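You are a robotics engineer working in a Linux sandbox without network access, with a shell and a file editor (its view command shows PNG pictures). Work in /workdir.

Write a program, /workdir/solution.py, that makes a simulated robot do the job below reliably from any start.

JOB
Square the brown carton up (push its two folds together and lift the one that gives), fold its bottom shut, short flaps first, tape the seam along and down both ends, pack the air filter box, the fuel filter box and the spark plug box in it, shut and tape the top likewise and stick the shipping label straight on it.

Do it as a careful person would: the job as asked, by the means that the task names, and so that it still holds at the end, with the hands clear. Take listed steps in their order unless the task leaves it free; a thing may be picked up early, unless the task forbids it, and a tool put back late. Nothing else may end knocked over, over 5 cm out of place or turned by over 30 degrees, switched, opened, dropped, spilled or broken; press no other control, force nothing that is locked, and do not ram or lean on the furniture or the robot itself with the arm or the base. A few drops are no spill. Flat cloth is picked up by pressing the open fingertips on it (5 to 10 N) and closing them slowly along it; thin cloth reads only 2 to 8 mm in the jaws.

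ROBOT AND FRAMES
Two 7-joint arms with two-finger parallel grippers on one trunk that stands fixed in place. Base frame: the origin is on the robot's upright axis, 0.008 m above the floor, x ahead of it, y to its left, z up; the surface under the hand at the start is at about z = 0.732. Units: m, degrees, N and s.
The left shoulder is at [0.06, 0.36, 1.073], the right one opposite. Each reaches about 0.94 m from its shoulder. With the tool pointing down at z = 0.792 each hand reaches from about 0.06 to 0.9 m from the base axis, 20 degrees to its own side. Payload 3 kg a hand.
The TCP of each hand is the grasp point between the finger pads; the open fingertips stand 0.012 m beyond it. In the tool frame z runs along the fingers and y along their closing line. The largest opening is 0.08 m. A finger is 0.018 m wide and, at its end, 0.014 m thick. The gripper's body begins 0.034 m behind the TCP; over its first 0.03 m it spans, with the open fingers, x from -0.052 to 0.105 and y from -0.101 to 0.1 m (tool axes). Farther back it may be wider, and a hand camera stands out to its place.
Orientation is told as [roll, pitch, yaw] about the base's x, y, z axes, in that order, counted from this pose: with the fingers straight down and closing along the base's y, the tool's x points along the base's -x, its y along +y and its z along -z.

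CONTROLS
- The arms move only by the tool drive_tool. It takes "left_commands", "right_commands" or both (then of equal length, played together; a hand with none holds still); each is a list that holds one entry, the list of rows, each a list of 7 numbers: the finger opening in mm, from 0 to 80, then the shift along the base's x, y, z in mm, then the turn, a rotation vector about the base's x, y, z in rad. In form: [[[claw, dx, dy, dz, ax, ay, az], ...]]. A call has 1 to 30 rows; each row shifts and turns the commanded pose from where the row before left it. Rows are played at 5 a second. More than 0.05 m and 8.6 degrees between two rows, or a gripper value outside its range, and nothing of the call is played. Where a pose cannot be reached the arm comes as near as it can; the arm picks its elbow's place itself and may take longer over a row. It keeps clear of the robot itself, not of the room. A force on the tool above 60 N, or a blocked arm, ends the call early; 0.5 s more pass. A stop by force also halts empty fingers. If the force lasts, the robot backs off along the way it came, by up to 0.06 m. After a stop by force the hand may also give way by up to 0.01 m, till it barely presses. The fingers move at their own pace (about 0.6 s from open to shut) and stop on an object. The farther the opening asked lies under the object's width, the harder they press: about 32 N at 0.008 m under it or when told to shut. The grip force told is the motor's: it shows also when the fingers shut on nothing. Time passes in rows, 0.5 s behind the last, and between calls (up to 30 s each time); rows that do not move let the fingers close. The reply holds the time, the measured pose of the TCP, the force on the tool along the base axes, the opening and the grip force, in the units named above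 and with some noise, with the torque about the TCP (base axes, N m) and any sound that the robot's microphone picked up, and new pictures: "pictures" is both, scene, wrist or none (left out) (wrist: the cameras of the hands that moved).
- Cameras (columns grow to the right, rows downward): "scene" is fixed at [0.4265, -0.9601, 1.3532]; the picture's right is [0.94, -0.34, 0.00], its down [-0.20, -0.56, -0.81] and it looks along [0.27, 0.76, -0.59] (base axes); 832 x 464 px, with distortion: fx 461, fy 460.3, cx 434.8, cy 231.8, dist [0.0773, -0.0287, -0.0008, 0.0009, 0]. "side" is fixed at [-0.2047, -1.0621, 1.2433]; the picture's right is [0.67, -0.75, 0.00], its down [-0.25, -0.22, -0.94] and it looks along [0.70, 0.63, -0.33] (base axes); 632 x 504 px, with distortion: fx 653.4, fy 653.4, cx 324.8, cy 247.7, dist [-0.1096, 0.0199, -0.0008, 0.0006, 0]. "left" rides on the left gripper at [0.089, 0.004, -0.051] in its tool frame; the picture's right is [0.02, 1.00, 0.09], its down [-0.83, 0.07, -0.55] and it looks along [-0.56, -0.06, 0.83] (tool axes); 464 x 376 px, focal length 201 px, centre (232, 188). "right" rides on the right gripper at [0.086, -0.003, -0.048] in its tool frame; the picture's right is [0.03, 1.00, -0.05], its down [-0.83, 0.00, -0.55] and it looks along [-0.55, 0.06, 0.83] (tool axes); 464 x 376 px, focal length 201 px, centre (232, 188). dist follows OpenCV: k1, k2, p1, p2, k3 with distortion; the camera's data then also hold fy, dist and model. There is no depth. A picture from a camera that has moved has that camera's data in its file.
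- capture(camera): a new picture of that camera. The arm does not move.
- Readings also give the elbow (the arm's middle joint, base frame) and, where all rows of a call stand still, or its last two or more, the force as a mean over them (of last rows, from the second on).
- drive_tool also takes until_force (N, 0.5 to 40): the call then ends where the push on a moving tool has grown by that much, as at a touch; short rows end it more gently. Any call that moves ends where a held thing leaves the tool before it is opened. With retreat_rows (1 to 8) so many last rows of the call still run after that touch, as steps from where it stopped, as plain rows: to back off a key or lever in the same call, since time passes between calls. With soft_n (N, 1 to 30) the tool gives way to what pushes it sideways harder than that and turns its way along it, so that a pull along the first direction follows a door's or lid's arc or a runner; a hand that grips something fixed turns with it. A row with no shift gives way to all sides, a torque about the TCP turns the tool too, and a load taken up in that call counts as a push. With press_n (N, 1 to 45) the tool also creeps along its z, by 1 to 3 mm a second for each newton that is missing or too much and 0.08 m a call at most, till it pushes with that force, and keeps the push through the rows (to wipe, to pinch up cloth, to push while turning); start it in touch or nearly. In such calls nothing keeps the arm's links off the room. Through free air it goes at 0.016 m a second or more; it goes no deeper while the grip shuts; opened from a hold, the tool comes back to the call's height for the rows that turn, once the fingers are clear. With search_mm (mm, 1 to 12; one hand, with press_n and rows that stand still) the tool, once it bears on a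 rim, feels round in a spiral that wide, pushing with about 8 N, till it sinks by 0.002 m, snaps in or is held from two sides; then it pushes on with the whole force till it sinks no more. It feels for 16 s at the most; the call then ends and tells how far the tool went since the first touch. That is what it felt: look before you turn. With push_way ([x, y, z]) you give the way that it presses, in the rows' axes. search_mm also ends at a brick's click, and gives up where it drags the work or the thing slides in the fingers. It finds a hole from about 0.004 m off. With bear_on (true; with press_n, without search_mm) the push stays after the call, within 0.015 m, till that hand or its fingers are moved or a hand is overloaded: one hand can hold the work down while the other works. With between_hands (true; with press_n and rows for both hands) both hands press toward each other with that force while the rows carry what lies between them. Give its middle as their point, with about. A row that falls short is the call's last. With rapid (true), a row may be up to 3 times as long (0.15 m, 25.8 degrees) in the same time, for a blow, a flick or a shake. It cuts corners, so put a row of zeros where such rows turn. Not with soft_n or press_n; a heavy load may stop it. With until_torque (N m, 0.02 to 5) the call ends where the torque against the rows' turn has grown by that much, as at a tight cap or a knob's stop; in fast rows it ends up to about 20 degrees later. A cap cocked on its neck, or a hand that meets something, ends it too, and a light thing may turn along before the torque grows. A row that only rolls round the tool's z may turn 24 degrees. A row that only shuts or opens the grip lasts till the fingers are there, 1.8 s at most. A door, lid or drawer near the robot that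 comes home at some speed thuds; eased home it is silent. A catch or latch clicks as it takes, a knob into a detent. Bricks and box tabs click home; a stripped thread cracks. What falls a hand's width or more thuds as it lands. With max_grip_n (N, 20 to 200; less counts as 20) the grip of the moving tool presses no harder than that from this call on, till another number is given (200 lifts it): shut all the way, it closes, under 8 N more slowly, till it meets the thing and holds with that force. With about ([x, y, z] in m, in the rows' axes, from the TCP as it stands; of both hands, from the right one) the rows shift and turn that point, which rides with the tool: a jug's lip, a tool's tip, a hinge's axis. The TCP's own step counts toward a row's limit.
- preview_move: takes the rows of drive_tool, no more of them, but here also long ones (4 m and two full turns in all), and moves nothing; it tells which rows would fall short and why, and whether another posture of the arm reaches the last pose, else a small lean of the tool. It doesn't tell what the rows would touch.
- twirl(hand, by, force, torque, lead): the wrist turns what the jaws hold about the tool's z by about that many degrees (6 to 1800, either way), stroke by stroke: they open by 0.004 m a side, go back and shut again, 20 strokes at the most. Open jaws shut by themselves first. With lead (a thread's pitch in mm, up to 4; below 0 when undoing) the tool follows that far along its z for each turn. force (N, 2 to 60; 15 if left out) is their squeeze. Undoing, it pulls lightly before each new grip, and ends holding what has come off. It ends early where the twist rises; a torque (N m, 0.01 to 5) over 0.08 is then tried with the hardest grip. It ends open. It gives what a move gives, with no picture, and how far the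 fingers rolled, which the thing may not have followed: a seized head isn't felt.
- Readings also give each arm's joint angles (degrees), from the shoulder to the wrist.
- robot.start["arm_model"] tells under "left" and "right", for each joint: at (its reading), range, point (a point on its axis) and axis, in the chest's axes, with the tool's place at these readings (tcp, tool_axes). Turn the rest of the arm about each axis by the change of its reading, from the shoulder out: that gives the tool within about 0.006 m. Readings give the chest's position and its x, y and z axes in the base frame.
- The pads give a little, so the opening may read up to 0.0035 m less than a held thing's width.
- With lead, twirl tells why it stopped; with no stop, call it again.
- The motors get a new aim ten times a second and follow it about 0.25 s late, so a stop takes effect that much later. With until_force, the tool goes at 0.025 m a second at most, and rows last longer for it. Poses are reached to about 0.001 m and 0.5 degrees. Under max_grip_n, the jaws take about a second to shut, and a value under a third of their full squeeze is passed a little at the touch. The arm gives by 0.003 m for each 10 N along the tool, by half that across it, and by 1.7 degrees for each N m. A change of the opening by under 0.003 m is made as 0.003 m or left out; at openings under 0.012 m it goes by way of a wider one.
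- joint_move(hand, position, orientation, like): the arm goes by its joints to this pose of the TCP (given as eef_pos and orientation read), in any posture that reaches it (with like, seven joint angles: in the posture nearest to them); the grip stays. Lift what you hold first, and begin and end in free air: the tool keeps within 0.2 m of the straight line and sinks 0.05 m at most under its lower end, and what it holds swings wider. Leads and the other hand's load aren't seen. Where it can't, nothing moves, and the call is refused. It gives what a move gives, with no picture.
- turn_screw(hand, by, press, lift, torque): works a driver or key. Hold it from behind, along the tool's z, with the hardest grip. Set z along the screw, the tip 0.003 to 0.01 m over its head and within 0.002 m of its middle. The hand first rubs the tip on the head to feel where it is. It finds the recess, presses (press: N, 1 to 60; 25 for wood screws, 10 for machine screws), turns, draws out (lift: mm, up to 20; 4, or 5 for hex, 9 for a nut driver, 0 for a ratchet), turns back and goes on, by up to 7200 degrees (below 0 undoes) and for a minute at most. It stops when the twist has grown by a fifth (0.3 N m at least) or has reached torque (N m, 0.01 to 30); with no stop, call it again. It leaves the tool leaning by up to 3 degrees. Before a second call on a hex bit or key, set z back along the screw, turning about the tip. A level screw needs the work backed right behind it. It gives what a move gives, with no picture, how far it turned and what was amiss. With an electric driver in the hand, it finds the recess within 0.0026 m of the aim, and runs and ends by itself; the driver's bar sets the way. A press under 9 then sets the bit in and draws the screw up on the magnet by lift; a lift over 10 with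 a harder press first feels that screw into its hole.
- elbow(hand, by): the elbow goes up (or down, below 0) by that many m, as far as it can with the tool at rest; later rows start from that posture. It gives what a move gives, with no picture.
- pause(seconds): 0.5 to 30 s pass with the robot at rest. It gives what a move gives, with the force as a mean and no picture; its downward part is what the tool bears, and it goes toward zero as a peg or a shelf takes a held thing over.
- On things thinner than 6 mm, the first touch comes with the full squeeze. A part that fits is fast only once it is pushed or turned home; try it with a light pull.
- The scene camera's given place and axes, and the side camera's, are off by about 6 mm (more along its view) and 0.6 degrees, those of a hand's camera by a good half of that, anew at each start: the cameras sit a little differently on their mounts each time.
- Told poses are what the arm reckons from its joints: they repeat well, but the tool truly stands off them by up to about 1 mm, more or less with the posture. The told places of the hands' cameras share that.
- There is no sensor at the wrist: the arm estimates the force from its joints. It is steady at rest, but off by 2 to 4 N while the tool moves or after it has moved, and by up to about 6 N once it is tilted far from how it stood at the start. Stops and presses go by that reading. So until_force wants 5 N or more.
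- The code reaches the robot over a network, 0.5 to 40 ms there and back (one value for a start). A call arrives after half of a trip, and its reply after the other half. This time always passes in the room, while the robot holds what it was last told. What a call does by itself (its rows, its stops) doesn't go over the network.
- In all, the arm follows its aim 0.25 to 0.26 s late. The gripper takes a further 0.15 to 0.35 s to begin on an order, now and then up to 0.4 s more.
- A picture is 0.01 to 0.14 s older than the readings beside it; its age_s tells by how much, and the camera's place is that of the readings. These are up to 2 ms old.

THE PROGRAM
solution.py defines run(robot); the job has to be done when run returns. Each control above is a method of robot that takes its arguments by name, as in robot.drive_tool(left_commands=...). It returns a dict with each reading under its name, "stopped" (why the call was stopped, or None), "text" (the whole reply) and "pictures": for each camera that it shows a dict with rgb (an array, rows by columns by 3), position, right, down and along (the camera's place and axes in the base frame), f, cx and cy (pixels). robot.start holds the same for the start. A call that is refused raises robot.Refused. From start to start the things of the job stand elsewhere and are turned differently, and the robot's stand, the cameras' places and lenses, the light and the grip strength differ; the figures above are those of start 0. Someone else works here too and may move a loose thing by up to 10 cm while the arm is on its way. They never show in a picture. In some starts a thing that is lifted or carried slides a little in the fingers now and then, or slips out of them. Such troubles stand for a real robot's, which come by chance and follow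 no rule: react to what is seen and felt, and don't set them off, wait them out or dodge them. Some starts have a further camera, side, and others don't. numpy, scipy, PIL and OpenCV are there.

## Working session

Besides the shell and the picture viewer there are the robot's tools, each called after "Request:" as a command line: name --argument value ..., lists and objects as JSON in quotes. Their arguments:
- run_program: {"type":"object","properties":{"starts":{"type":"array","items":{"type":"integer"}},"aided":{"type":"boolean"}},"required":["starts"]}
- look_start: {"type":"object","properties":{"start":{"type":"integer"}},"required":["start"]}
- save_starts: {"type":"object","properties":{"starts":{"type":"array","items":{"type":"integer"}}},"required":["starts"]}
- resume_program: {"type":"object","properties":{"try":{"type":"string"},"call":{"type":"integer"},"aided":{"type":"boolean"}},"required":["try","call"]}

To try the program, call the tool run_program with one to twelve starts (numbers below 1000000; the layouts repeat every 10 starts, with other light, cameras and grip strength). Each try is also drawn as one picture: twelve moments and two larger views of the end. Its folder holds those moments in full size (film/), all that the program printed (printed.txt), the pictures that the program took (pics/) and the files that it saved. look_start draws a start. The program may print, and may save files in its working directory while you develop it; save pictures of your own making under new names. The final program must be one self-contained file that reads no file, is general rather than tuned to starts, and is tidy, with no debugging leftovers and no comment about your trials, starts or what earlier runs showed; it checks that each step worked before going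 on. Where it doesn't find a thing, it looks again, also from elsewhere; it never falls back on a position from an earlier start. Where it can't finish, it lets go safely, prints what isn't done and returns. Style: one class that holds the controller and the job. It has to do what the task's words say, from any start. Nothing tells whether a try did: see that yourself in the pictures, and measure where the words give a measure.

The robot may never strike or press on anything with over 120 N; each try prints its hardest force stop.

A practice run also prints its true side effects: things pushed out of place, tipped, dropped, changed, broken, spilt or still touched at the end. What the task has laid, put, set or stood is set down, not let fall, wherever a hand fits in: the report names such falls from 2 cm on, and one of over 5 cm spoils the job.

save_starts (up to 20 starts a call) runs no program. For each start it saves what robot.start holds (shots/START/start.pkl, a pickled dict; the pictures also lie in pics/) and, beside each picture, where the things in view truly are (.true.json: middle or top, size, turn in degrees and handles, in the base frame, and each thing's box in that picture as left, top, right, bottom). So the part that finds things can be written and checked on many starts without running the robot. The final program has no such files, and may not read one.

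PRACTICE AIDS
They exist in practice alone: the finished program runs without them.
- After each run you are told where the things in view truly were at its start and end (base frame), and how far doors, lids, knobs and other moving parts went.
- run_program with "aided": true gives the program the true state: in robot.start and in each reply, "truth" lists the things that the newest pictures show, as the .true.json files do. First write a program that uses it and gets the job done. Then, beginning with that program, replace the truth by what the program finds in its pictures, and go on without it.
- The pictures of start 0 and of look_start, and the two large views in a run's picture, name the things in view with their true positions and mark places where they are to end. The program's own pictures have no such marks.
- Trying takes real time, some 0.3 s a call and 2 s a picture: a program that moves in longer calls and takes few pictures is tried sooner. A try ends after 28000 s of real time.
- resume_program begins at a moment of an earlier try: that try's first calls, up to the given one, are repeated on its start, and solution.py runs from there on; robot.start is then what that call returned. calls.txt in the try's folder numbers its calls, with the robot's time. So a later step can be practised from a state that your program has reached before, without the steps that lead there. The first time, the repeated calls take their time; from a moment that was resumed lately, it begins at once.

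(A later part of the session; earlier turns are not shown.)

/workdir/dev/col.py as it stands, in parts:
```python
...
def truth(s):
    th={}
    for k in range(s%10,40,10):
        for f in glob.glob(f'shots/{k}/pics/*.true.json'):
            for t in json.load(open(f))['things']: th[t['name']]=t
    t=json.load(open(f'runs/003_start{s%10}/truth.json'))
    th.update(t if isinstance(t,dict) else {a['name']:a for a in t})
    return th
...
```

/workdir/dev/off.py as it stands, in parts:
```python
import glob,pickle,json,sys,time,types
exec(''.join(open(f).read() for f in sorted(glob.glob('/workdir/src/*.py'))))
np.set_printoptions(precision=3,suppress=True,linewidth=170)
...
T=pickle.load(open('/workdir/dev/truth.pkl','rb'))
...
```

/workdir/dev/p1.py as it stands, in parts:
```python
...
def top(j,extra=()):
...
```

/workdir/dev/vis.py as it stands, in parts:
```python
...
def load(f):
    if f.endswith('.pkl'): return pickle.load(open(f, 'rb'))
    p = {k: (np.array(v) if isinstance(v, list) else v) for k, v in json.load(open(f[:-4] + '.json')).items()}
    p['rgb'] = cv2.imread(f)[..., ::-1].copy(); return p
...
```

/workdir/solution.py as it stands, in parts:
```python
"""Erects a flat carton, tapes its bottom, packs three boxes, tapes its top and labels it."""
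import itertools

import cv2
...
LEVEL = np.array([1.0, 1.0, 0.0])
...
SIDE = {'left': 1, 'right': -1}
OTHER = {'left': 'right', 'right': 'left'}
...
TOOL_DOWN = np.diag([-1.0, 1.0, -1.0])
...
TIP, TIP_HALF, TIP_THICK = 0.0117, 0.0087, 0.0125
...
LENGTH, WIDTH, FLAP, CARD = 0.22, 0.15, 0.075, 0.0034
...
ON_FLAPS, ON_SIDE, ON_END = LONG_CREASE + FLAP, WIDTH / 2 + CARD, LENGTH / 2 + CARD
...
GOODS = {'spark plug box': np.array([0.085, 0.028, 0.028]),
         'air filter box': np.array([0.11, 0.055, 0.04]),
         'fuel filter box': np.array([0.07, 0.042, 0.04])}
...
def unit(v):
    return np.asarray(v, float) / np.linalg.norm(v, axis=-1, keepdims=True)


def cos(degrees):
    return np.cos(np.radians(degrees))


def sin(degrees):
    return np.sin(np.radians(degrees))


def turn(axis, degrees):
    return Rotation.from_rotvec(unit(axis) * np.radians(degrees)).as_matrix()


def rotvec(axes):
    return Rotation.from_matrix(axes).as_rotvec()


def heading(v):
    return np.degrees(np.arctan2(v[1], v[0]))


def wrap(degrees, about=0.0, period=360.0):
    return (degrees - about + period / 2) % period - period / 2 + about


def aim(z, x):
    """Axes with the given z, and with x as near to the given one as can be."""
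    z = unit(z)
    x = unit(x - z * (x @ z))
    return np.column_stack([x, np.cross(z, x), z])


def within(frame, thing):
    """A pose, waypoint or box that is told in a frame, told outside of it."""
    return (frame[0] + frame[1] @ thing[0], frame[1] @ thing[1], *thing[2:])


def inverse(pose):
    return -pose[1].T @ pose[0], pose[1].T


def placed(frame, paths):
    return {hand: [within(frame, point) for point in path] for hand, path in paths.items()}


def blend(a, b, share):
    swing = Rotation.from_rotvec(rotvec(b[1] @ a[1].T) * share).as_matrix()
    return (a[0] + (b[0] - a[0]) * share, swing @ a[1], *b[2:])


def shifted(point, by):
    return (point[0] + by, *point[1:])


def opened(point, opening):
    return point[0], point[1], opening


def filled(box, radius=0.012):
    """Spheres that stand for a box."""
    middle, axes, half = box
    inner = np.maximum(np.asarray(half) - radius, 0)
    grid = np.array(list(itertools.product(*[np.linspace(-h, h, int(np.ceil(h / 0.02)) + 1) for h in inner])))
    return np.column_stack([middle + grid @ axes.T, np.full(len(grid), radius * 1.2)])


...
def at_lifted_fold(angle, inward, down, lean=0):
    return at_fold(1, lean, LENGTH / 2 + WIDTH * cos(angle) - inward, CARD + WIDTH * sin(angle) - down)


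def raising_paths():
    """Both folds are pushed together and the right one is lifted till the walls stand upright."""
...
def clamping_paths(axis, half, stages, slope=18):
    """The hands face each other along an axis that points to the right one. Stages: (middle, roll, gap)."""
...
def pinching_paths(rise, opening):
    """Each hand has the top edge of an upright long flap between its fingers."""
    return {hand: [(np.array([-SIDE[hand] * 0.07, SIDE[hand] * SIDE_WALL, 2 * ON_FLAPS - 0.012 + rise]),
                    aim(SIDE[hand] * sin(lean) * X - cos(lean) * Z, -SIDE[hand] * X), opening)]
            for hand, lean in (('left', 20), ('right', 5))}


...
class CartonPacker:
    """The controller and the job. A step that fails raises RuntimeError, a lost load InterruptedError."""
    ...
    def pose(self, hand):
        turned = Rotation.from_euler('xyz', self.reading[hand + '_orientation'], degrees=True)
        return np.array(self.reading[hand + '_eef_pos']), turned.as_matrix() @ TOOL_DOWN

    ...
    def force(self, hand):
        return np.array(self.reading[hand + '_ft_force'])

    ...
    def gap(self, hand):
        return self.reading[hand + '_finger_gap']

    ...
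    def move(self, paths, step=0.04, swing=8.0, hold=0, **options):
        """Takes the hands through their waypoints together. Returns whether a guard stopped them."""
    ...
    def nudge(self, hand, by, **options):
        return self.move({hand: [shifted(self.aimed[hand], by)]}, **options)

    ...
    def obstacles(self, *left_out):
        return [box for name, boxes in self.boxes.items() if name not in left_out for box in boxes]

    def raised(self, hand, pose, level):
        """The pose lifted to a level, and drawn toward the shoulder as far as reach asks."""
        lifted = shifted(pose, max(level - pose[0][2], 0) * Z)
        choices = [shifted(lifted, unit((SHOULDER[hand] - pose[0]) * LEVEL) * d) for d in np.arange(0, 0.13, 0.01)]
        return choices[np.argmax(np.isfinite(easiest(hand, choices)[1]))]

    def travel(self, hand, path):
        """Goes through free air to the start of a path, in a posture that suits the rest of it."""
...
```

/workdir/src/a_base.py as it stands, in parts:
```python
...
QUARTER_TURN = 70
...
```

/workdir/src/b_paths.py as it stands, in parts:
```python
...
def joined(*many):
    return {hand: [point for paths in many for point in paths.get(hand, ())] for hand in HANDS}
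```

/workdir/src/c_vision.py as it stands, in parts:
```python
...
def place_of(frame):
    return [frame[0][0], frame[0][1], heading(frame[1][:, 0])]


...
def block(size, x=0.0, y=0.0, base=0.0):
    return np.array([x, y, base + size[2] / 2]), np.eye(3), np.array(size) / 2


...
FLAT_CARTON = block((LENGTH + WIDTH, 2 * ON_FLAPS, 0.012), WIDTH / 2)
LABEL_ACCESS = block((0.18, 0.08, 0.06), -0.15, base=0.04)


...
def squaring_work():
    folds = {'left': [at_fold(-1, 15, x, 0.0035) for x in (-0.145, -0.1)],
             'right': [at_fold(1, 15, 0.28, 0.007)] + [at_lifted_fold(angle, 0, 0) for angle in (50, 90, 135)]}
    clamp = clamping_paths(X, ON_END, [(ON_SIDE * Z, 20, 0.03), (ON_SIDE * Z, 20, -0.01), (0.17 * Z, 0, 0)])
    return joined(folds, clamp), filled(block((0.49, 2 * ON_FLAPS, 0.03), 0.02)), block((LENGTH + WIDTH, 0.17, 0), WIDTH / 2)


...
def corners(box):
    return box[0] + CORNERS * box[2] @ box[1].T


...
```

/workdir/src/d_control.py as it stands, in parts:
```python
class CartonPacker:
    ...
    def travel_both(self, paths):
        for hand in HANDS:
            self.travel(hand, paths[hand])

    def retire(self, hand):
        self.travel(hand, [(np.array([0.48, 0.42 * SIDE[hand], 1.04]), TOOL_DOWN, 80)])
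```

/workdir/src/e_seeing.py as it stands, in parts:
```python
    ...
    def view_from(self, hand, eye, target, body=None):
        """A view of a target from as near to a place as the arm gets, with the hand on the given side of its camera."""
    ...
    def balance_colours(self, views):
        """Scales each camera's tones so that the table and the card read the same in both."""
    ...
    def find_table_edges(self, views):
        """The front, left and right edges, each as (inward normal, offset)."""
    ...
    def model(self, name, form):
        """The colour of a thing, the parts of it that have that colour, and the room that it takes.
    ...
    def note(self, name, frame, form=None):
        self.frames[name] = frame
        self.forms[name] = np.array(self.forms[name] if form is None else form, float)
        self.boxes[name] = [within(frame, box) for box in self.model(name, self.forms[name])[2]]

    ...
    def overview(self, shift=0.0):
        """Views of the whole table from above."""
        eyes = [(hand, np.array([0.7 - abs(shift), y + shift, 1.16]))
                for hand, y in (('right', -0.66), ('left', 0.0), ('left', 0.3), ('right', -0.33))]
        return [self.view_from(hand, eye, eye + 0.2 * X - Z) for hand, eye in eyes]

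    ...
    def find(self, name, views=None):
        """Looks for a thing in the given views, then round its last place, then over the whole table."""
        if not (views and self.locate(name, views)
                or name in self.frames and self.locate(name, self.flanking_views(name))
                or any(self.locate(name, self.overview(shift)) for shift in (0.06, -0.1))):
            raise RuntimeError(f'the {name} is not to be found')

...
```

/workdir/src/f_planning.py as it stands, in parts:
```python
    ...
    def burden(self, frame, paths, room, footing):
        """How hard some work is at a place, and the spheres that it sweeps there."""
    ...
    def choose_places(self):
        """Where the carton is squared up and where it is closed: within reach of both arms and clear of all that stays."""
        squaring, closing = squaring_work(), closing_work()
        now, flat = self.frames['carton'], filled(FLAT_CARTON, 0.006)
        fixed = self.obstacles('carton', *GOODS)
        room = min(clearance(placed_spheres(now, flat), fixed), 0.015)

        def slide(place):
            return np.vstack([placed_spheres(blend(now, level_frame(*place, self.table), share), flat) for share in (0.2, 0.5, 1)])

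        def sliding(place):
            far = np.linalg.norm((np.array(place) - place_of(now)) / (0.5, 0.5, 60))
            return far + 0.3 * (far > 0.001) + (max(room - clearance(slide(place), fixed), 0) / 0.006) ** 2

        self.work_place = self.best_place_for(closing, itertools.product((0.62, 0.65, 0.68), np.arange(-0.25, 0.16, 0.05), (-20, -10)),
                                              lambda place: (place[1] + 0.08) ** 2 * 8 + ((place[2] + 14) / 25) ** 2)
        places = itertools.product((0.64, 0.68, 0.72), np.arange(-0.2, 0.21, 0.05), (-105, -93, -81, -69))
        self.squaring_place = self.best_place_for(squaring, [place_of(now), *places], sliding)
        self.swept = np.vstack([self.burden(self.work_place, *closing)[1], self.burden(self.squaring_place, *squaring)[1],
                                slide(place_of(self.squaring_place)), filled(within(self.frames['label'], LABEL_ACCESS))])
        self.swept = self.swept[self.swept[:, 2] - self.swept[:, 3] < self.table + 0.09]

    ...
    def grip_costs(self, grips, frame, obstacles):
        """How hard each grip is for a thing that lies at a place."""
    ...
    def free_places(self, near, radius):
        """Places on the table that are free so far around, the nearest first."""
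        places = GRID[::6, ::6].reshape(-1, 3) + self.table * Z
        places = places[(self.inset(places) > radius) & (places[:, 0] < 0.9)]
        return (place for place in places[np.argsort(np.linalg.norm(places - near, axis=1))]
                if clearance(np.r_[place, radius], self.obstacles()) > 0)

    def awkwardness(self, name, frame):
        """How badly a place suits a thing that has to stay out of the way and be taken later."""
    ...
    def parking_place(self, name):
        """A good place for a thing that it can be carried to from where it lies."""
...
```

View /workdir/pics/o.png

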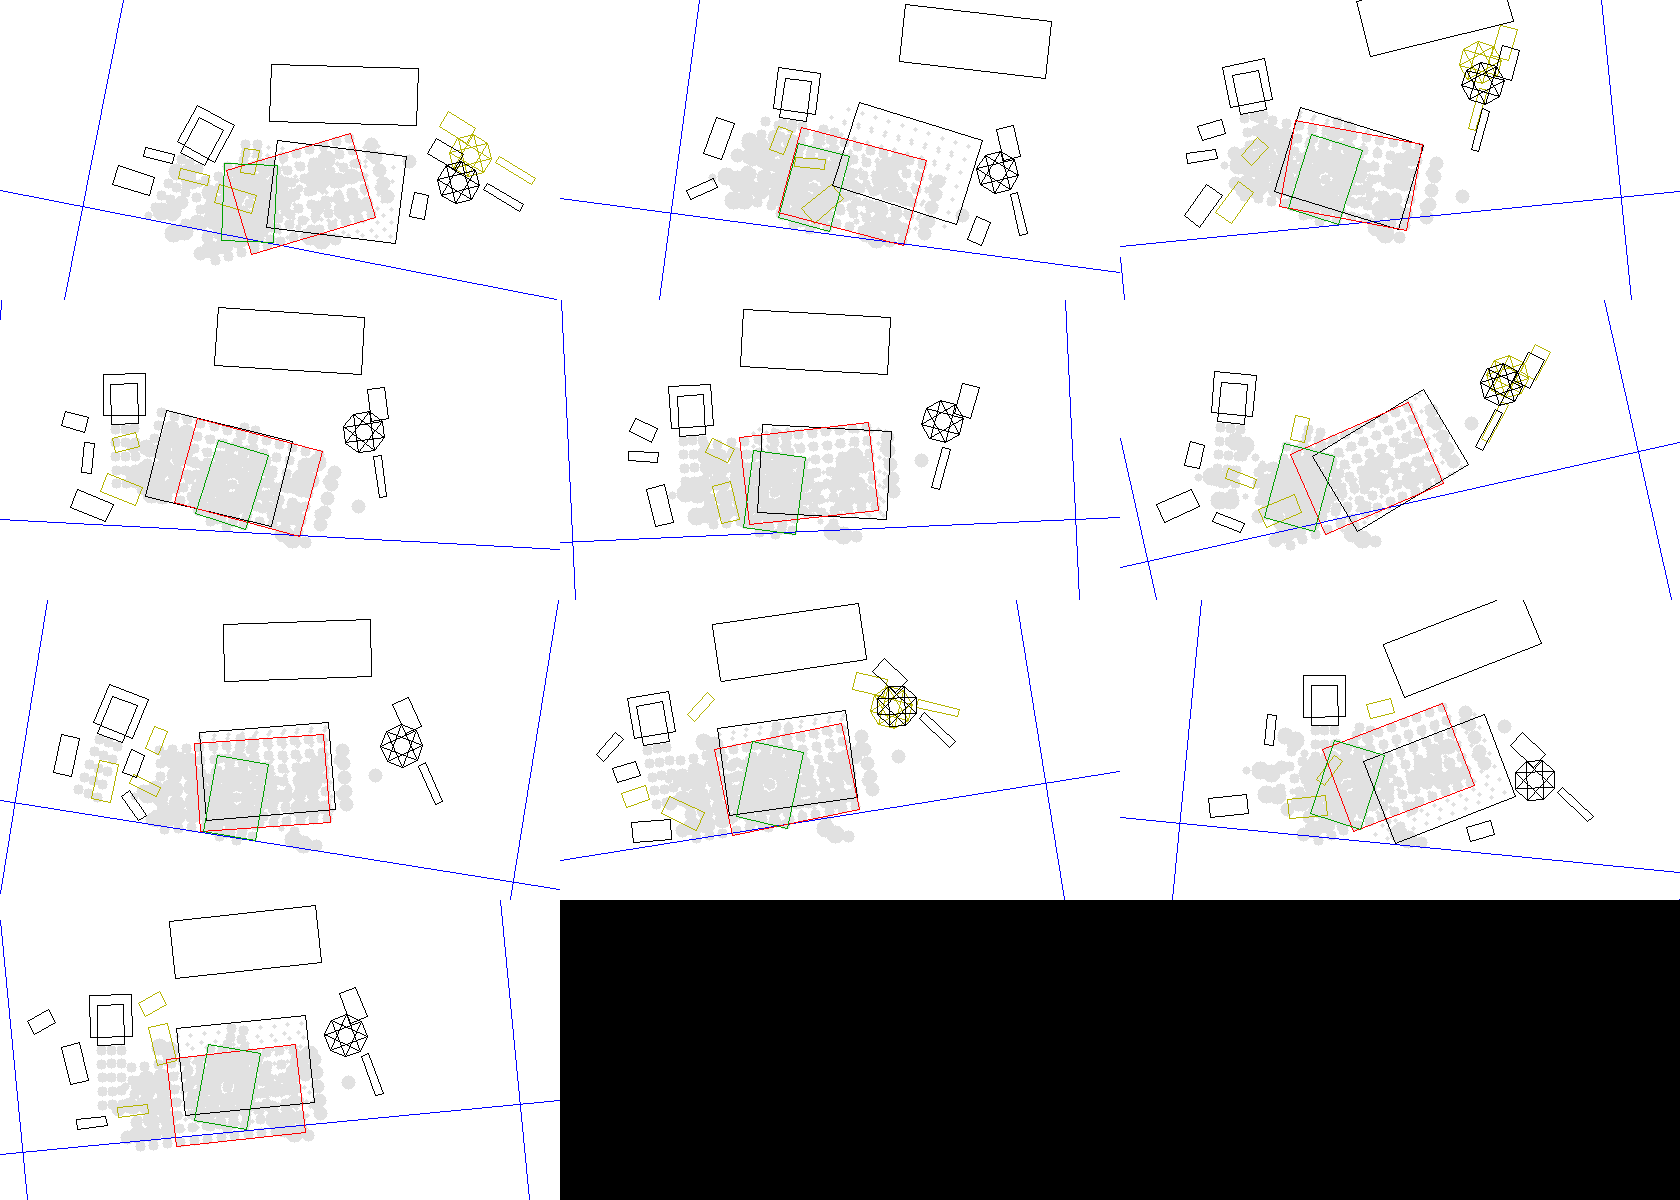

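```bash
cd /workdir && cat > dev/ed.py <<'E'
import glob
def sub(a,b,n=1):
    fs=[f for f in sorted(glob.glob('/workdir/src/*.py')) if a in open(f).read()]
    assert len(fs)==1,(fs,a); s=open(fs[0]).read(); assert n==0 or s.count(a)==1,(s.count(a),a); open(fs[0],'w').write(s.replace(a,b))
def redef(name,text):
    """replace a function or method by new text ('' deletes it)"""
    import re
    for f in sorted(glob.glob('/workdir/src/*.py')):
        L=open(f).read().split('\n')
        for i,l in enumerate(L):
            m=re.match(r'( *)def '+name+r'\(',l)
            if m and len(m[1])<=4:
                k=i+1
                while k<len(L) and (not L[k].strip() or len(L[k])-len(L[k].lstrip())>len(m[1])): k+=1
                if text:
                    while not L[k-1].strip(): k-=1
                open(f,'w').write('\n'.join(L[:i]+(text.strip('\n').split('\n') if text else [])+L[k:])); return
    raise KeyError(name)
E
python3 - <<'E'
exec(open('/workdir/dev/ed.py').read())
sub("LABEL_ACCESS = block((0.18, 0.08, 0.06), -0.15, base=0.04)\n","")
sub(", filled(within(self.frames['label'], LABEL_ACCESS))])","])")
E
cat > src/g_handling.py <<'E'

    # ------------------------------------------------------------ handling

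    def touch(self, hand, way, force=6):
        """Moves on till the tool meets something, and returns where it stands then."""
        if not self.nudge(hand, way, step=0.003, until_force=force):
            raise RuntimeError(f'the {hand} hand felt nothing')
        self.nudge(hand, 0.001 * unit(way), hold=1)
        return self.pose(hand)[0]

    def take(self, name, bias):
        """Grips a thing and lifts it; bias(grips) adds to the cost of each grip. Returns the hand."""
        self.clear_hands()
        for _ in range(5):
            grips = self.grips(name)
            costs = self.grip_costs(grips, self.frames[name], self.obstacles(name)) + bias(grips)
            if not np.isfinite(costs.min()):
                raise RuntimeError(f'the {name} is out of reach')
            hand, grip, _ = grips[costs.argmin()]
            planned = within(self.frames[name], grip)
            self.make_way(OTHER[hand], planned[0])
            self.travel(hand, [opened(self.raised(hand, planned, planned[0][2] + 0.09), 80), planned])
            self.find(name, [self.picture(hand)])
            grip = self.grips(name)[costs.argmin()][1]
            goal = within(self.frames[name], grip)
            if apart(goal, planned) < 0.025 and apart(goal, self.aimed[hand]) < 0.16:
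                break
        self.move({hand: [shifted(goal, 0.03 * Z)]})
        if self.move({hand: [goal]}, until_force=10):
            raise RuntimeError(f'the fingers met something over the {name}')
        width = 2 * self.model(name, self.forms[name])[1][0][2][1]
        self.grip(hand, 0, 200 if name == 'gun' else 20)
        if not width - 0.008 < self.gap(hand) < width + 0.022:
            raise RuntimeError(f'the fingers missed the {name}')
        self.held[hand] = name, grip
        self.nudge(hand, 0.025 * Z, step=0.01)
        return hand

    def put(self, hand, frame):
        """Sets what a hand holds down on the table, and looks where it has come to lie."""
        name, grip = self.held[hand]
        goal = opened(within(frame, grip), 0)
        self.make_way(OTHER[hand], goal[0])
        self.travel(hand, [shifted(goal, 0.02 * Z), goal])
        self.move({hand: [shifted(goal, -0.001 * Z)]}, step=0.004, until_force=8)
        self.let_go(hand, grip[2])
        self.note(name, frame)
        self.move({hand: [shifted(self.aimed[hand], 0.03 * Z), opened(self.raised(hand, goal, goal[0][2] + 0.09), 80)]}, hold=1)
        self.find(name, [self.picture(hand)])

    def let_go(self, hand, opening):
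        self.grip(hand, opening)
        self.held.pop(hand, None)

    def relocate(self, name, frame):
        self.put(self.take(name, lambda grips: self.grip_costs(grips, frame, self.obstacles(name))), frame)

    def park(self, name):
        """Sees to it that a thing lies out of the way and handy."""
        for _ in range(3):
            awkward = self.awkwardness(name, self.frames[name])
            better = self.parking_place(name) if awkward > 0.8 else self.frames[name]
            if self.awkwardness(name, better) > awkward - 0.4:
                return
            self.relocate(name, better)

    def make_way(self, hand, place):
        if SIDE[hand] * (self.aimed[hand][0][1] - place[1]) < 0.35:
            self.retire(hand, max(0.42, SIDE[hand] * place[1] + 0.36))

    def clear_hands(self):
        """Lowers what is held till it rests on something, and draws the open hands back and up."""
        for hand in list(self.held):
            with contextlib.suppress(RuntimeError, InterruptedError):
                self.nudge(hand, (self.table - self.aimed[hand][0][2]) * Z, until_force=7)
            self.let_go(hand, 70)

    def back_off(self):
        self.clear_hands()
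        for hand in HANDS:
            with contextlib.suppress(RuntimeError, InterruptedError):
                if self.aimed[hand][2] == 0:
                    self.grip(hand, min(1000 * self.gap(hand) + 20, 80))
                self.nudge(hand, 0.02 * Z - 0.04 * self.aimed[hand][1][:, 2], step=0.015)

    def attempt(self, step, *arguments, tries=4):
        """Each step begins by looking, so one that fails is begun again."""
        for left in reversed(range(tries)):
            try:
                return step(*arguments)
            except (RuntimeError, InterruptedError) as trouble:
                print(f'{step.__name__}: {trouble}')
                self.back_off()
                if not left:
                    raise RuntimeError(trouble) from None
E
cat > src/h_job.py <<'E'

    # ------------------------------------------------------------ the job

    def survey(self):
        views = self.balance_colours(self.overview())
        self.find_table_edges(views)
        for name in self.forms:
            self.find(name, views)
        spot = next(self.free_places(np.array([0.6, -0.1, self.table]), 0.045))
        hand = 'left' if spot[1] > 0 else 'right'
        self.make_way(OTHER[hand], spot)
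        probes = [(hand, (TIP * Z, turn(Z, yaw) @ TOOL_DOWN, 15), 0) for yaw in range(-90, 90, 30)]
        probe = probes[self.grip_costs(probes, (spot, np.eye(3)), self.obstacles()).argmin()][1]
        self.travel(hand, [shifted(probe, spot + 0.03 * Z)])
        self.table = self.touch(hand, -0.06 * Z)[2] - TIP
        self.nudge(hand, 0.06 * Z)
        self.find_table_edges(views)
        for name in self.forms:
            self.find(name, views)
        self.gun_home = self.frames['gun']

    def make_room(self):
        self.choose_places()
        for name in sorted(GOODS, key=lambda name: self.grip_costs(self.grips(name), self.frames[name], self.obstacles(name)).min()):
            self.attempt(self.park, name)

    def slide_carton(self):
        """Draws the flat carton under a hand's fingertips to where both arms reach its folds."""
        work, goal = squaring_work(), self.squaring_place
        for _ in range(4):
            now = self.frames['carton']
            if apart(now, goal) < 0.03 and self.burden(now, *work)[0] < self.burden(goal, *work)[0] + 0.4:
                return
            presses = [(hand, (x * X + (3 * CARD + TIP) * Z, aim(sin(lean) * Y - cos(lean) * Z, -Y), 80), abs(x - WIDTH / 2) * 5 + lean / 100)
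                       for hand in HANDS for x in (0.035, WIDTH / 2, 0.115) for lean in (0, 20)]
            hand, press, _ = presses[sum(self.grip_costs(presses, frame, self.obstacles('carton')) for frame in (now, goal)).argmin()]
            self.retire(OTHER[hand])
            self.find('carton', [self.view_from(hand, within(now, press)[0] + 0.3 * Z, within(now, press)[0])])
            path = [within(blend(self.frames['carton'], goal, share), press) for share in np.linspace(0, 1, 6)]
            self.travel(hand, [shifted(path[0], 0.02 * Z)] + path)
            depth = self.touch(hand, -0.04 * Z, 8)[2] - path[0][0][2] - 0.002
            self.move({hand: [shifted(point, depth * Z) for point in path]}, step=0.01, swing=2)
            self.nudge(hand, 0.04 * Z, step=0.01)
            self.note('carton', goal)
            self.find('carton', [self.view_from(hand, path[-1][0] + 0.3 * Z, path[-1][0])])

    def square_up(self):
        self.find('carton')
        angle = self.forms['carton'][0]
        paths = placed(self.frames['carton'], raising_paths(min(angle, 89)))
        outward = {hand: -SIDE[hand] * self.frames['carton'][1] @ X for hand in HANDS}
        for hand in HANDS:
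            start = shifted(paths[hand][0], 0.008 * outward[hand])
            self.travel(hand, [shifted(start, 0.008 * Z)] + paths[hand])
            if hand == 'left' or angle < 6:
                lowest = min((start[1] @ [x, 0, TIP])[2] for x in (-TIP_HALF, TIP_HALF))
                error = self.touch(hand, -0.025 * Z)[2] + lowest - self.table
                paths[hand] = [shifted(point, error * Z) for point in paths[hand]]
                self.nudge(hand, 0.005 * Z)
        self.move({hand: path[:3] for hand, path in paths.items()}, step=0.003, hold=1)
        self.move({hand: path[2:] for hand, path in paths.items()}, step=0.014, hold=1)
        self.move({'left': [shifted(paths['left'][-1], out * outward['left'] + up * Z) for out, up in ((0.015, 0.015), (0.06, 0.16), (0.2, 0.24))]})
        beyond = [at_lifted_fold(a, 0, 0.006 * sin(a)) for a in (*range(95, 131, 5), 133)]
        self.move(placed(self.frames['carton'], {'right': beyond}), step=0.02)
        self.call('pause', seconds=30)
        self.move(placed(self.frames['carton'], {'right': [at_lifted_fold(a, 0, 0.004) for a in (*range(130, 94, -5), 91)]}), step=0.02, hold=1)
        self.nudge('right', 0.06 * Z, step=0.01)
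        self.note('carton', self.frames['carton'], [88])
        self.find('carton')
        if abs(self.forms['carton'][0] - 90) > 7:
            raise RuntimeError('the carton has not stayed square')

    def tip_over(self, axis, half, begin, first_roll, height, goal, end):
        """Clamps the carton between the hands at a point, gives it a quarter turn, and sets that point down in a goal frame."""
        frame = self.frames['carton']
        start = placed(frame, clamping_paths(axis, half, [(begin, first_roll, gap) for gap in (0.03, 0.012, -0.008)]))
        turning = joined(*[placed(blend(frame, goal, share), clamping_paths(axis, half, [
            ((begin + (end - begin) * share) * LEVEL + height * Z, first_roll - 90 * share, -0.008)])) for share in np.linspace(0, 1, 21)])
        finish = placed(goal, clamping_paths(axis, half, [(end + 0.0005 * Z, first_roll - 90, gap) for gap in (-0.008, 0.012, 0.03)]))
        self.travel_both(joined(start, turning, finish))
        free = {hand: self.force(hand) for hand in HANDS}
        self.move(start, step=0.006, hold=2)
        if sum((free[hand] - self.force(hand)) @ frame[1] @ axis * SIDE[hand] for hand in HANDS) < 10:
            raise RuntimeError('the hands do not feel the carton between them')
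        self.move(turning, step=0.014)
        self.move(finish, step=0.007)

    def stand_on_flaps(self):
        """Stands the tube up with its bottom flaps on top."""
        if not self.middle:
            angle = self.forms['carton'][0]
            goal = within(self.work_place, (0 * X, turn(Z, -QUARTER_TURN)))
            self.tip_over(X, ON_END, WIDTH / 2 * cos(angle) * X + ON_SIDE * Z, 20, 0.17, goal, ON_FLAPS * Z)
            self.middle = ON_FLAPS
            self.note('carton', goal, [angle, 0, 0, 0, 0])
        self.find('carton')

    def turn_lengthwise(self):
        """Takes the tube by its long flaps, turns it to its place and trues its corners."""
        for _ in range(4):
            frame, skew = self.frames['carton'], WIDTH / 2 * cos(self.forms['carton'][0])
            if apart(frame, self.work_place) < 0.012 and abs(skew) < 0.0016:
                return
            turning = joined(*[placed(blend(frame, self.work_place, share), {
                hand: [shifted(path[0], -SIDE[hand] * skew * share * X)] for hand, path in pinching_paths(0.003, 0).items()})
                for share in np.linspace(0, 1, 20)])
            self.travel_both(joined(placed(frame, pinching_paths(0.04, 40)), turning))
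            if self.move(placed(frame, pinching_paths(0, 40)), until_force=8):
                raise RuntimeError('a finger came down on a flap')
            self.move(placed(frame, pinching_paths(0, 0)), hold=2, max_grip_n=20)
            if min(map(self.gap, HANDS)) < 0.001:
                raise RuntimeError('the fingers missed a flap')
            self.move(turning, hold=2)
            for rise, opening in ((-0.003, 0), (-0.003, 40), (0.04, 40)):
                self.move({hand: [opened(shifted(path[-1], rise * Z), opening)] for hand, path in turning.items()}, hold=1)
            self.note('carton', self.work_place, [90, *self.forms['carton'][1:]])
            self.find('carton')

    def steps(self):
        return [('finding the things', self.survey),
                ('making room', self.make_room),
                ('drawing the carton near', self.slide_carton),
                ('checking the cameras', self.calibrate_cameras),
                ('squaring the carton up', self.square_up),
                ('standing it bottom up', self.stand_on_flaps),
                ('turning it lengthwise', self.turn_lengthwise),
                ]

    def run(self):
        steps = self.steps()
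        for i, (_, *step) in enumerate(steps):
            try:
                self.attempt(*step)
            except RuntimeError:
                print('Not done:', ', '.join(name for name, *_ in steps[i:]))
                return
        print('The carton is packed, taped and labelled.')


def run(robot):
    CartonPacker(robot).run()
E
python3 - <<'E'
exec(open('/workdir/dev/ed.py').read())
sub("import itertools\n","import contextlib\nimport itertools\n")
sub('''def shifted(''','''def apart(a, b):
    """How far two poses differ, a turn counted by the way that it gives at a hand's length."""
    return np.hypot(np.linalg.norm(a[0] - b[0]), 0.1 * np.linalg.norm(rotvec(a[1] @ b[1].T)))


def shifted(''')
redef('retire','''    def retire(self, hand, aside=0.42):
        rest = np.array([0.48, aside * SIDE[hand], 1.04]), TOOL_DOWN, 80
        if apart(rest, self.aimed[hand]) > 0.02:
            self.travel(hand, [rest])''')
sub('''        self.clear_hands()
        for _ in range(5):''','''        for _ in range(5):''')
E
cat > dev/harness.py <<'E'


# ================= development harness
import pickle, os, time, builtins, traceback
np.set_printoptions(precision=4, suppress=True, linewidth=170)
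_LOG = open('log.txt', 'w')
def print(*a): builtins.print(*a, file=_LOG, flush=True)
TRUE_NAMES = {'gun': 'red tape gun', 'label': 'shipping label', 'board': 'leaflet'}
def true_carton(T):
    t = {k[13:]: v for k, v in T.items() if k.startswith('brown')}
    th = [t[k]['now'] if k != 'back wall' else 180 - t[k]['now'] for k in ('left wall', 'right wall', 'back wall') if k in t]
    th = th[0] if th else 90.
    s, h, e = 0.075 * cos(th), 0.075 * sin(th), 0.0017
    mid = dict(front=np.array([-s, 0, -h - e]), back=np.array([s, 0, h + e]), right=np.array([0.11 + e, 0, 0]), left=np.array([-0.11 - e, 0, 0]))
    A, B = [], []
    for k, v in t.items():
        w = k.split()
        if k == '': A.append(mid['front']); B.append(v['centre'])
        elif w[-1] == 'wall': A += [mid[w[0]], mid[w[0]] - 0.05 * Y]; B += [v['centre'], np.array(v['centre']) + 0.05 * np.array(v['axis'])]
        elif w[-1] == 'flap': A.append(mid[w[0]] + Y * (1 if w[1] == 'top' else -1) * (0.0505 if w[0] in ('front', 'back') else 0.047)); B.append(v['pivot'])
    if len(A) < 4: return None
    A, B = np.array(A), np.array(B)
    R = Rotation.align_vectors(B - B.mean(0), A - A.mean(0))[0].as_matrix(); C = B.mean(0) - R @ A.mean(0)
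    return C, R, th, {k: v for k, v in t.items() if 'flap' in k}, C + R @ mid['front']
class Dev(CartonPacker):
    n = 0; truth = {}; verbose = False; stale = True
    def call(self, control, **a):
        self.n += 1
        try: r = super().call(control, **a)
        except RuntimeError as e: print(f'   [{self.n}] {str(e)[:170]}'); raise
        if control == 'capture':
            self.truth = {**({} if self.stale else self.truth), **{t['name']: t for t in r.get('truth') or ()}}; self.stale = False
            return r
        ex = [l[:150] for l in r['text'].split('\n') if not l.startswith(('t:', 'left_', 'right_', 'chest', 'stops so far', 'stopped', 'right joints allow', 'left joints allow'))]
        f = max(np.linalg.norm(self.force(h)) for h in HANDS)
        if ex or f > 35 or r['stopped'] and 'until_force' not in a: print(f'   [{self.n}] {control} F{f:.0f}', (r['stopped'] or '')[:110], ex)
        if self.verbose: self.tell()
        return r
    def tell(self, tag=''):
        F = self.frames['carton']
        print(f'   [{self.n}]', tag, *[f"{h[0].upper()} {(within(inverse(F), self.pose(h))[0] * 1000).round(1)} F{(self.force(h) @ F[1]).round(1)} g{self.gap(h) * 1000:.0f}" for h in HANDS])
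    def picture(self, hand):
        v = super().picture(hand); v['n'] = self.n
        pickle.dump({k: x for k, x in v.items() if k not in ('smooth', 'tones', 'free')}, open(f'v{self.n}.pkl', 'wb'))
        return v
    def peek(self, tag='', cam='scene'):
        self.stale = True; p = self.call('capture', camera=cam)['pictures'][cam]; pickle.dump(p, open(f'p{self.n}.pkl', 'wb'))
        print(f'   [{self.n}] peek', tag, self.versus('carton')); self.stale = True
    def versus(self, name):
        if name not in self.frames: return ''
        F = self.frames[name]
        if name == 'carton':
            t = true_carton(self.truth)
            if not t: return ''
            C, R, th, flaps, front = t; out = f'true th {th:.1f} at {((C if self.middle else front) - F[0]) @ F[1] * 1000 // 0.1 / 10} yaw {wrap(heading(R[:, 0]) - place_of(F)[2], 0, 180):.1f}'
            if self.middle:
                up = [v for v in flaps.values() if v['pivot'][2] > C[2]]
                out += f' tilt {np.degrees(np.arccos(min(abs(R[2, 1]), 1))):.1f} flaps ' + str([next((round(v['now']) for v in up if (np.array(v['pivot']) - C) @ F[1] @ d > 0.05), None) for d in (-Y, X, Y, -X)])
            return out
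        t = self.truth.get(TRUE_NAMES.get(name, name))
        if not t: return ''
        p = np.array(t['handles'][0] if name == 'gun' else t['centre'])
        return f"true at {(p - F[0]) @ F[1] * 1000 // 0.1 / 10} yaw {wrap(t['yaw'] + 90 * (name in ('label', 'board')) - place_of(F)[2], 0, 180):.1f}" + (f" scale {max(t['size']) / GOODS[name][0]:.3f} tilt {t.get('tilt')}" if name in GOODS else '')
    def locate(self, name, views, *a, **k):
        FITS.clear(); ok = super().locate(name, views, *a, **k); self.stale = True
        print(f"  [{self.n}] {name[:6]} v{[v['n'] for v in views]} {FITS}", *((np.round(place_of(self.frames[name]), 3), np.round(self.forms[name], 2 if name in GOODS else 1), self.versus(name)) if ok else ['NOT FOUND']))
        return ok
    def run(self, first=0, last=99):
        for i, (name, *step) in list(enumerate(self.steps()))[first:last + 1]:
            pickle.dump({k: v for k, v in self.__dict__.items() if k != 'robot'}, open(f'step{i}.pkl', 'wb'))
            print(f"STEP {i} {name} (call {self.n}, t {self.reading['t']:.0f}, cpu {time.process_time():.0f})")
            try: self.attempt(*step, **({'tries': TRIES} if TRIES else {}))
            except Exception: print(traceback.format_exc()[-900:]); return
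        pickle.dump({k: v for k, v in self.__dict__.items() if k != 'robot'}, open(f'step{i + 1}.pkl', 'wb'))
        print(f"END (call {self.n}, t {self.reading['t']:.0f}, cpu {time.process_time():.0f})")
FITS = []; _fit = fit_outline
def fit_outline(*a, **k):
    r = _fit(*a, **k); FITS.append(round(float(r[1]), 2)); return r
def run(robot):
    if RESUME:
        j = Dev.__new__(Dev); j.__dict__.update(pickle.load(open(f'/workdir/runs/{RESUME}/step{FIRST}.pkl', 'rb'))); j.robot = robot; j.verbose = False
    else: j = Dev(robot)
    j.run(FIRST, LAST)
E
cat > build.sh <<'E'
#!/bin/sh
# build.sh            -> clean solution.py
# build.sh FIRST LAST [RUN|-] [TRIES] [extra.py] -> with the dev harness
cd /workdir; cat src/*.py > solution.py
if [ -n "$1" ]; then
  R=""; [ -n "$3" ] && [ "$3" != "-" ] && R=$(basename $(ls -d runs/$3* | head -1))
  cat dev/harness.py $5 >> solution.py
  echo "FIRST, LAST, RESUME, TRIES = $1, $2, '$R', ${4:-0}" >> solution.py
  [ -n "$R" ] && python3 -c "import pickle;print('$R call',pickle.load(open('runs/$R/step$1.pkl','rb'))['n'])"
fi
python3 -m py_compile solution.py
E
cat > lg.sh <<'E'
#!/bin/sh
cd /workdir; N=${1:-$(ls runs | tail -1 | cut -c1-3)}
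for R in runs/${N}*; do echo "== $R"; cut -c1-210 $R/log.txt; tail -n 6 $R/printed.txt; done
E
chmod +x build.sh; ./build.sh 0 6 - 2
```

```text
(no output)
```

Request:
run_program --starts '[16]' --aided true

```text
start 16: the program ran to its end; ended at 336 s after 189 calls; force stops 1, the hardest at 74 N; side effects: none; picture: runs/047_start16/film.png
truly, at the start (base frame, m): brown carton middle [0.703, -0.138, 0.747], turned -86.0 degrees; air filter box middle [0.68, 0.252, 0.765], turned 167.0 degrees; brown carton inside top [0.658, -0.141, 0.824], turned -86.0 degrees; fuel filter box middle [0.796, 0.106, 0.765], turned 158.0 degrees; spark plug box middle [0.667, 0.14, 0.759], turned 64.0 degrees; shipping label middle [0.857, 0.215, 0.821], turned -112.0 degrees; brown carton back bottom flap middle [0.625, -0.294, 0.756], turned to 0.0 degrees (shut 90.0, open 0.0); brown carton right bottom flap middle [0.632, -0.328, 0.75], turned to -0.0 degrees (shut 90.0, open 0.0); brown carton back wall middle [0.714, -0.287, 0.756], turned to 178.0 degrees (shut 90.0, open 0.0); brown carton right wall middle [0.716, -0.322, 0.75], turned to 2.0 degrees (shut 90.0, open 0.0); brown carton front bottom flap middle [0.614, -0.144, 0.747], turned to 0.0 degrees (shut 90.0, open 0.0); brown carton left bottom flap middle [0.616, -0.109, 0.754], turned to 0.0 degrees (shut 90.0, open 0.0); brown carton back top flap middle [0.802, -0.281, 0.756], turned to 0.0 degrees (shut 90.0, open 0.0); brown carton left wall middle [0.7, -0.103, 0.754], turned to 2.0 degrees (shut 90.0, open 0.0); brown carton right top flap middle [0.801, -0.316, 0.75], turned to -0.0 degrees (shut 90.0, open 0.0); label feeder middle [0.881, 0.205, 0.783], turned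 -112.0 degrees
truly, at the end (base frame, m): brown carton middle [0.608, -0.066, 0.747], turned -74.0 degrees; air filter box middle [0.68, 0.252, 0.765], turned 167.0 degrees; brown carton inside top [0.565, -0.078, 0.824], turned -74.0 degrees; fuel filter box middle [0.654, 0.364, 0.765], turned 159.0 degrees; spark plug box middle [0.759, 0.342, 0.759], turned 64.0 degrees; shipping label middle [0.857, 0.215, 0.821], turned -112.0 degrees; brown carton back bottom flap middle [0.55, -0.186, 0.863], turned to 0.0 degrees (shut 90.0, open 0.0); brown carton right bottom flap middle [0.571, -0.244, 0.804], turned to -0.0 degrees (shut 90.0, open 0.0); brown carton back wall middle [0.636, -0.162, 0.863], turned to 131.8 degrees (shut 90.0, open 0.0); brown carton left wall middle [0.591, -0.007, 0.807], turned to 48.2 degrees (shut 90.0, open 0.0); brown carton left top flap middle [0.673, 0.017, 0.806], turned to 0.2 degrees (shut 90.0, open 0.0); brown carton left bottom flap middle [0.51, -0.03, 0.807], turned to -0.0 degrees (shut 90.0, open 0.0); brown carton right wall middle [0.653, -0.221, 0.804], turned to 48.2 degrees (shut 90.0, open 0.0); brown carton back top flap middle [0.721, -0.137, 0.863], turned to 0.0 degrees (shut 90.0, open 0.0); brown carton right top flap middle [0.734, -0.197, 0.804], turned to -0.0 degrees (shut 90.0, open 0.0)
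truly, parts that move: brown carton back bottom flap turns from 90 (shut) to 0 (open) degrees: 0 at the start, 0 to 0 on the way, 0 at the end; brown carton right bottom flap turns from 90 (shut) to 0 (open) degrees: -0 at the start, -0 to -0 on the way, -0 at the end; brown carton back wall turns from 90 (shut) to 0 (open) degrees: 178 at the start, 45.9 to 178 on the way, 131.8 at the end; brown carton right wall turns from 90 (shut) to 0 (open) degrees: 2 at the start, 2 to 134.1 on the way, 48.2 at the end; brown carton front bottom flap turns from 90 (shut) to 0 (open) degrees: 0 at the start, 0 to 0.1 on the way, 0 at the end; brown carton left bottom flap turns from 90 (shut) to 0 (open) degrees: 0 at the start, 0 to 0 on the way, -0 at the end; brown carton back top flap turns from 90 (shut) to 0 (open) degrees: 0 at the start, 0 to 0 on the way, 0 at the end; brown carton left wall turns from 90 (shut) to 0 (open) degrees: 2 at the start, 2 to 134.1 on the way, 48.2 at the end
```

```bash
cd /workdir && ./lg.sh
```

```text
== runs/047_start16
STEP 0 finding the things (call 0, t 0, cpu 0)
  [12] carton v[3, 6, 9, 12] [0.71] [  0.708  -0.136 -85.93 ] [5.] true th 2.0 at [ 1.7 -5.7  8.4] yaw 0.1
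  [12] gun v[3, 6, 9, 12] [0.85] [ 0.674 -0.679 22.822] [] true at [-3.6  4.1 35. ] yaw 1.2
  [12] label v[3, 6, 9, 12] [1.0] [  0.862   0.213 -22.489] [] true at [-5.6  0.3 80.9] yaw 0.5
  [12] board v[3, 6, 9, 12] [0.64] [ 0.976 -0.295  2.838] [] 
  [12] spark  v[3, 6, 9, 12] [0.77] [   0.673    0.137 -115.546] [0.97] true at [ 0.1 -6.2 19. ] yaw -0.5 scale 0.988 tilt 0
  [12] air fi v[3, 6, 9, 12] [0.99] [  0.686   0.25  -14.694] [0.97] true at [-6.1  0.6 25. ] yaw 1.7 scale 0.982 tilt 0
  [12] fuel f v[3, 6, 9, 12] [0.75] [  0.802   0.104 -21.007] [0.97] true at [-6.4  0.1 25. ] yaw -1.0 scale 0.986 tilt 0
  [17] carton v[3, 6, 9, 12] [0.91] [  0.708  -0.135 -85.899] [2.5] true th 2.0 at [ 1.9 -5.6  2. ] yaw 0.1
  [17] gun v[3, 6, 9, 12] [0.91] [ 0.674 -0.679 23.477] [] true at [-3.7  3.3 28.6] yaw 0.5
  [17] label v[3, 6, 9, 12] [0.8, 0.8] [  0.861   0.214 -22.547] [] true at [-4.2 -1.  74.5] yaw 0.5
  [17] board v[3, 6, 9, 12] [0.68, 0.68] [ 0.971 -0.301  2.928] [] 
  [17] spark  v[3, 6, 9, 12] [0.9] [   0.672    0.137 -116.049] [0.93] true at [-0.5 -5.6 12.6] yaw 0.0 scale 0.988 tilt 0
  [17] air fi v[3, 6, 9, 12] [0.81, 0.81] [  0.686   0.251 -14.425] [0.96] true at [-6.3 -0.6 18.6] yaw 1.4 scale 0.982 tilt 0
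  [17] fuel f v[3, 6, 9, 12] [0.75, 0.74] [  0.801   0.107 -22.633] [0.96] true at [-4.1 -3.1 18.6] yaw 0.6 scale 0.986 tilt 0
STEP 1 making room (call 17, t 36, cpu 6)
  [20] spark  v[20] [1.0] [   0.664    0.135 -115.615] [0.94] true at [-6.3  0.6 12.6] yaw -0.4 scale 0.988 tilt 0
  [31] spark  v[31] [1.0] [   0.756    0.337 -116.073] [0.94] true at [-6.2  0.5 12.6] yaw 0.1 scale 0.988 tilt 0
  [35] fuel f v[35] [0.81, 0.0] [  0.802   0.104 -21.363] [0.94] true at [-5.9 -0.4 18.6] yaw -0.6 scale 0.986 tilt 0
  [46] fuel f v[46] [0.76, 0.0] [  0.66    0.362 -22.089] [0.94] true at [-6.5 -0.1 18.6] yaw 1.1 scale 0.986 tilt 0
STEP 2 drawing the carton near (call 46, t 84, cpu 10)
  [51] carton v[51] [0.85, 0.85] [  0.707  -0.136 -85.903] [3.5] true th 2.0 at [ 0.8 -4.8  1.8] yaw 0.1
  [60] carton v[60] [0.85, 0.85] [  0.691  -0.103 -84.611] [3.7] true th 2.0 at [ 1.3 -5.2  1.8] yaw 0.2
STEP 3 checking the cameras (call 60, t 111, cpu 11)
   [61] joint_move was refused: it found no way there; nothing moved
   [62] drive_tool F4 stopped in row 29 (left hand): the force on the tool passed its limit at 74 N (the readings are from after the []
calibrate_cameras: stopped in row 29 (left hand): the force on the tool passed its limit at 74 N
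   [65] joint_move was refused: it found no way there; nothing moved
  [87] carton v[68, 71, 74, 79, 82, 85] [0.59, 0.59] [  0.689  -0.105 -84.323] [-0.4] true th 2.0 at [-0.7 -3.3  2. ] yaw -0.1
STEP 4 squaring the carton up (call 87, t 153, cpu 13)
  [93] carton v[90, 93] [0.91] [  0.685  -0.104 -84.579] [2.5] true th 2.0 at [1.1 0.8 2. ] yaw 0.2
  [116] carton v[113, 116] [0.94] [  0.687  -0.111 -84.773] [90.9] true th 91.1 at [0.8 0.9 0.9] yaw 0.0
STEP 5 standing it bottom up (call 116, t 229, cpu 13)
  [131] carton v[127, 131] [0.11, 0.2] NOT FOUND
  [143] carton v[134, 137, 140, 143] [0.09, 0.03] NOT FOUND
  [155] carton v[146, 149, 152, 155] [0.12, 0.18] NOT FOUND
stand_on_flaps: the carton is not to be found
  [163] carton v[160, 163] [0.11, 0.19] NOT FOUND
  [175] carton v[166, 169, 172, 175] [0.08, 0.18] NOT FOUND
  [187] carton v[178, 181, 184, 187] [0.11, 0.18] NOT FOUND
stand_on_flaps: the carton is not to be found
Traceback (most recent call last):
  File "solution.py", line 1364, in run
    try: self.attempt(*step, **({'tries': TRIES} if TRIES else {}))
         ~~~~~~~~~~~~^^^^^^^^^^^^^^^^^^^^^^^^^^^^^^^^^^^^^^^^^^^^^^
  File "solution.py", line 1151, in attempt
    raise RuntimeError(trouble) from None
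RuntimeError: the carton is not to be found
```

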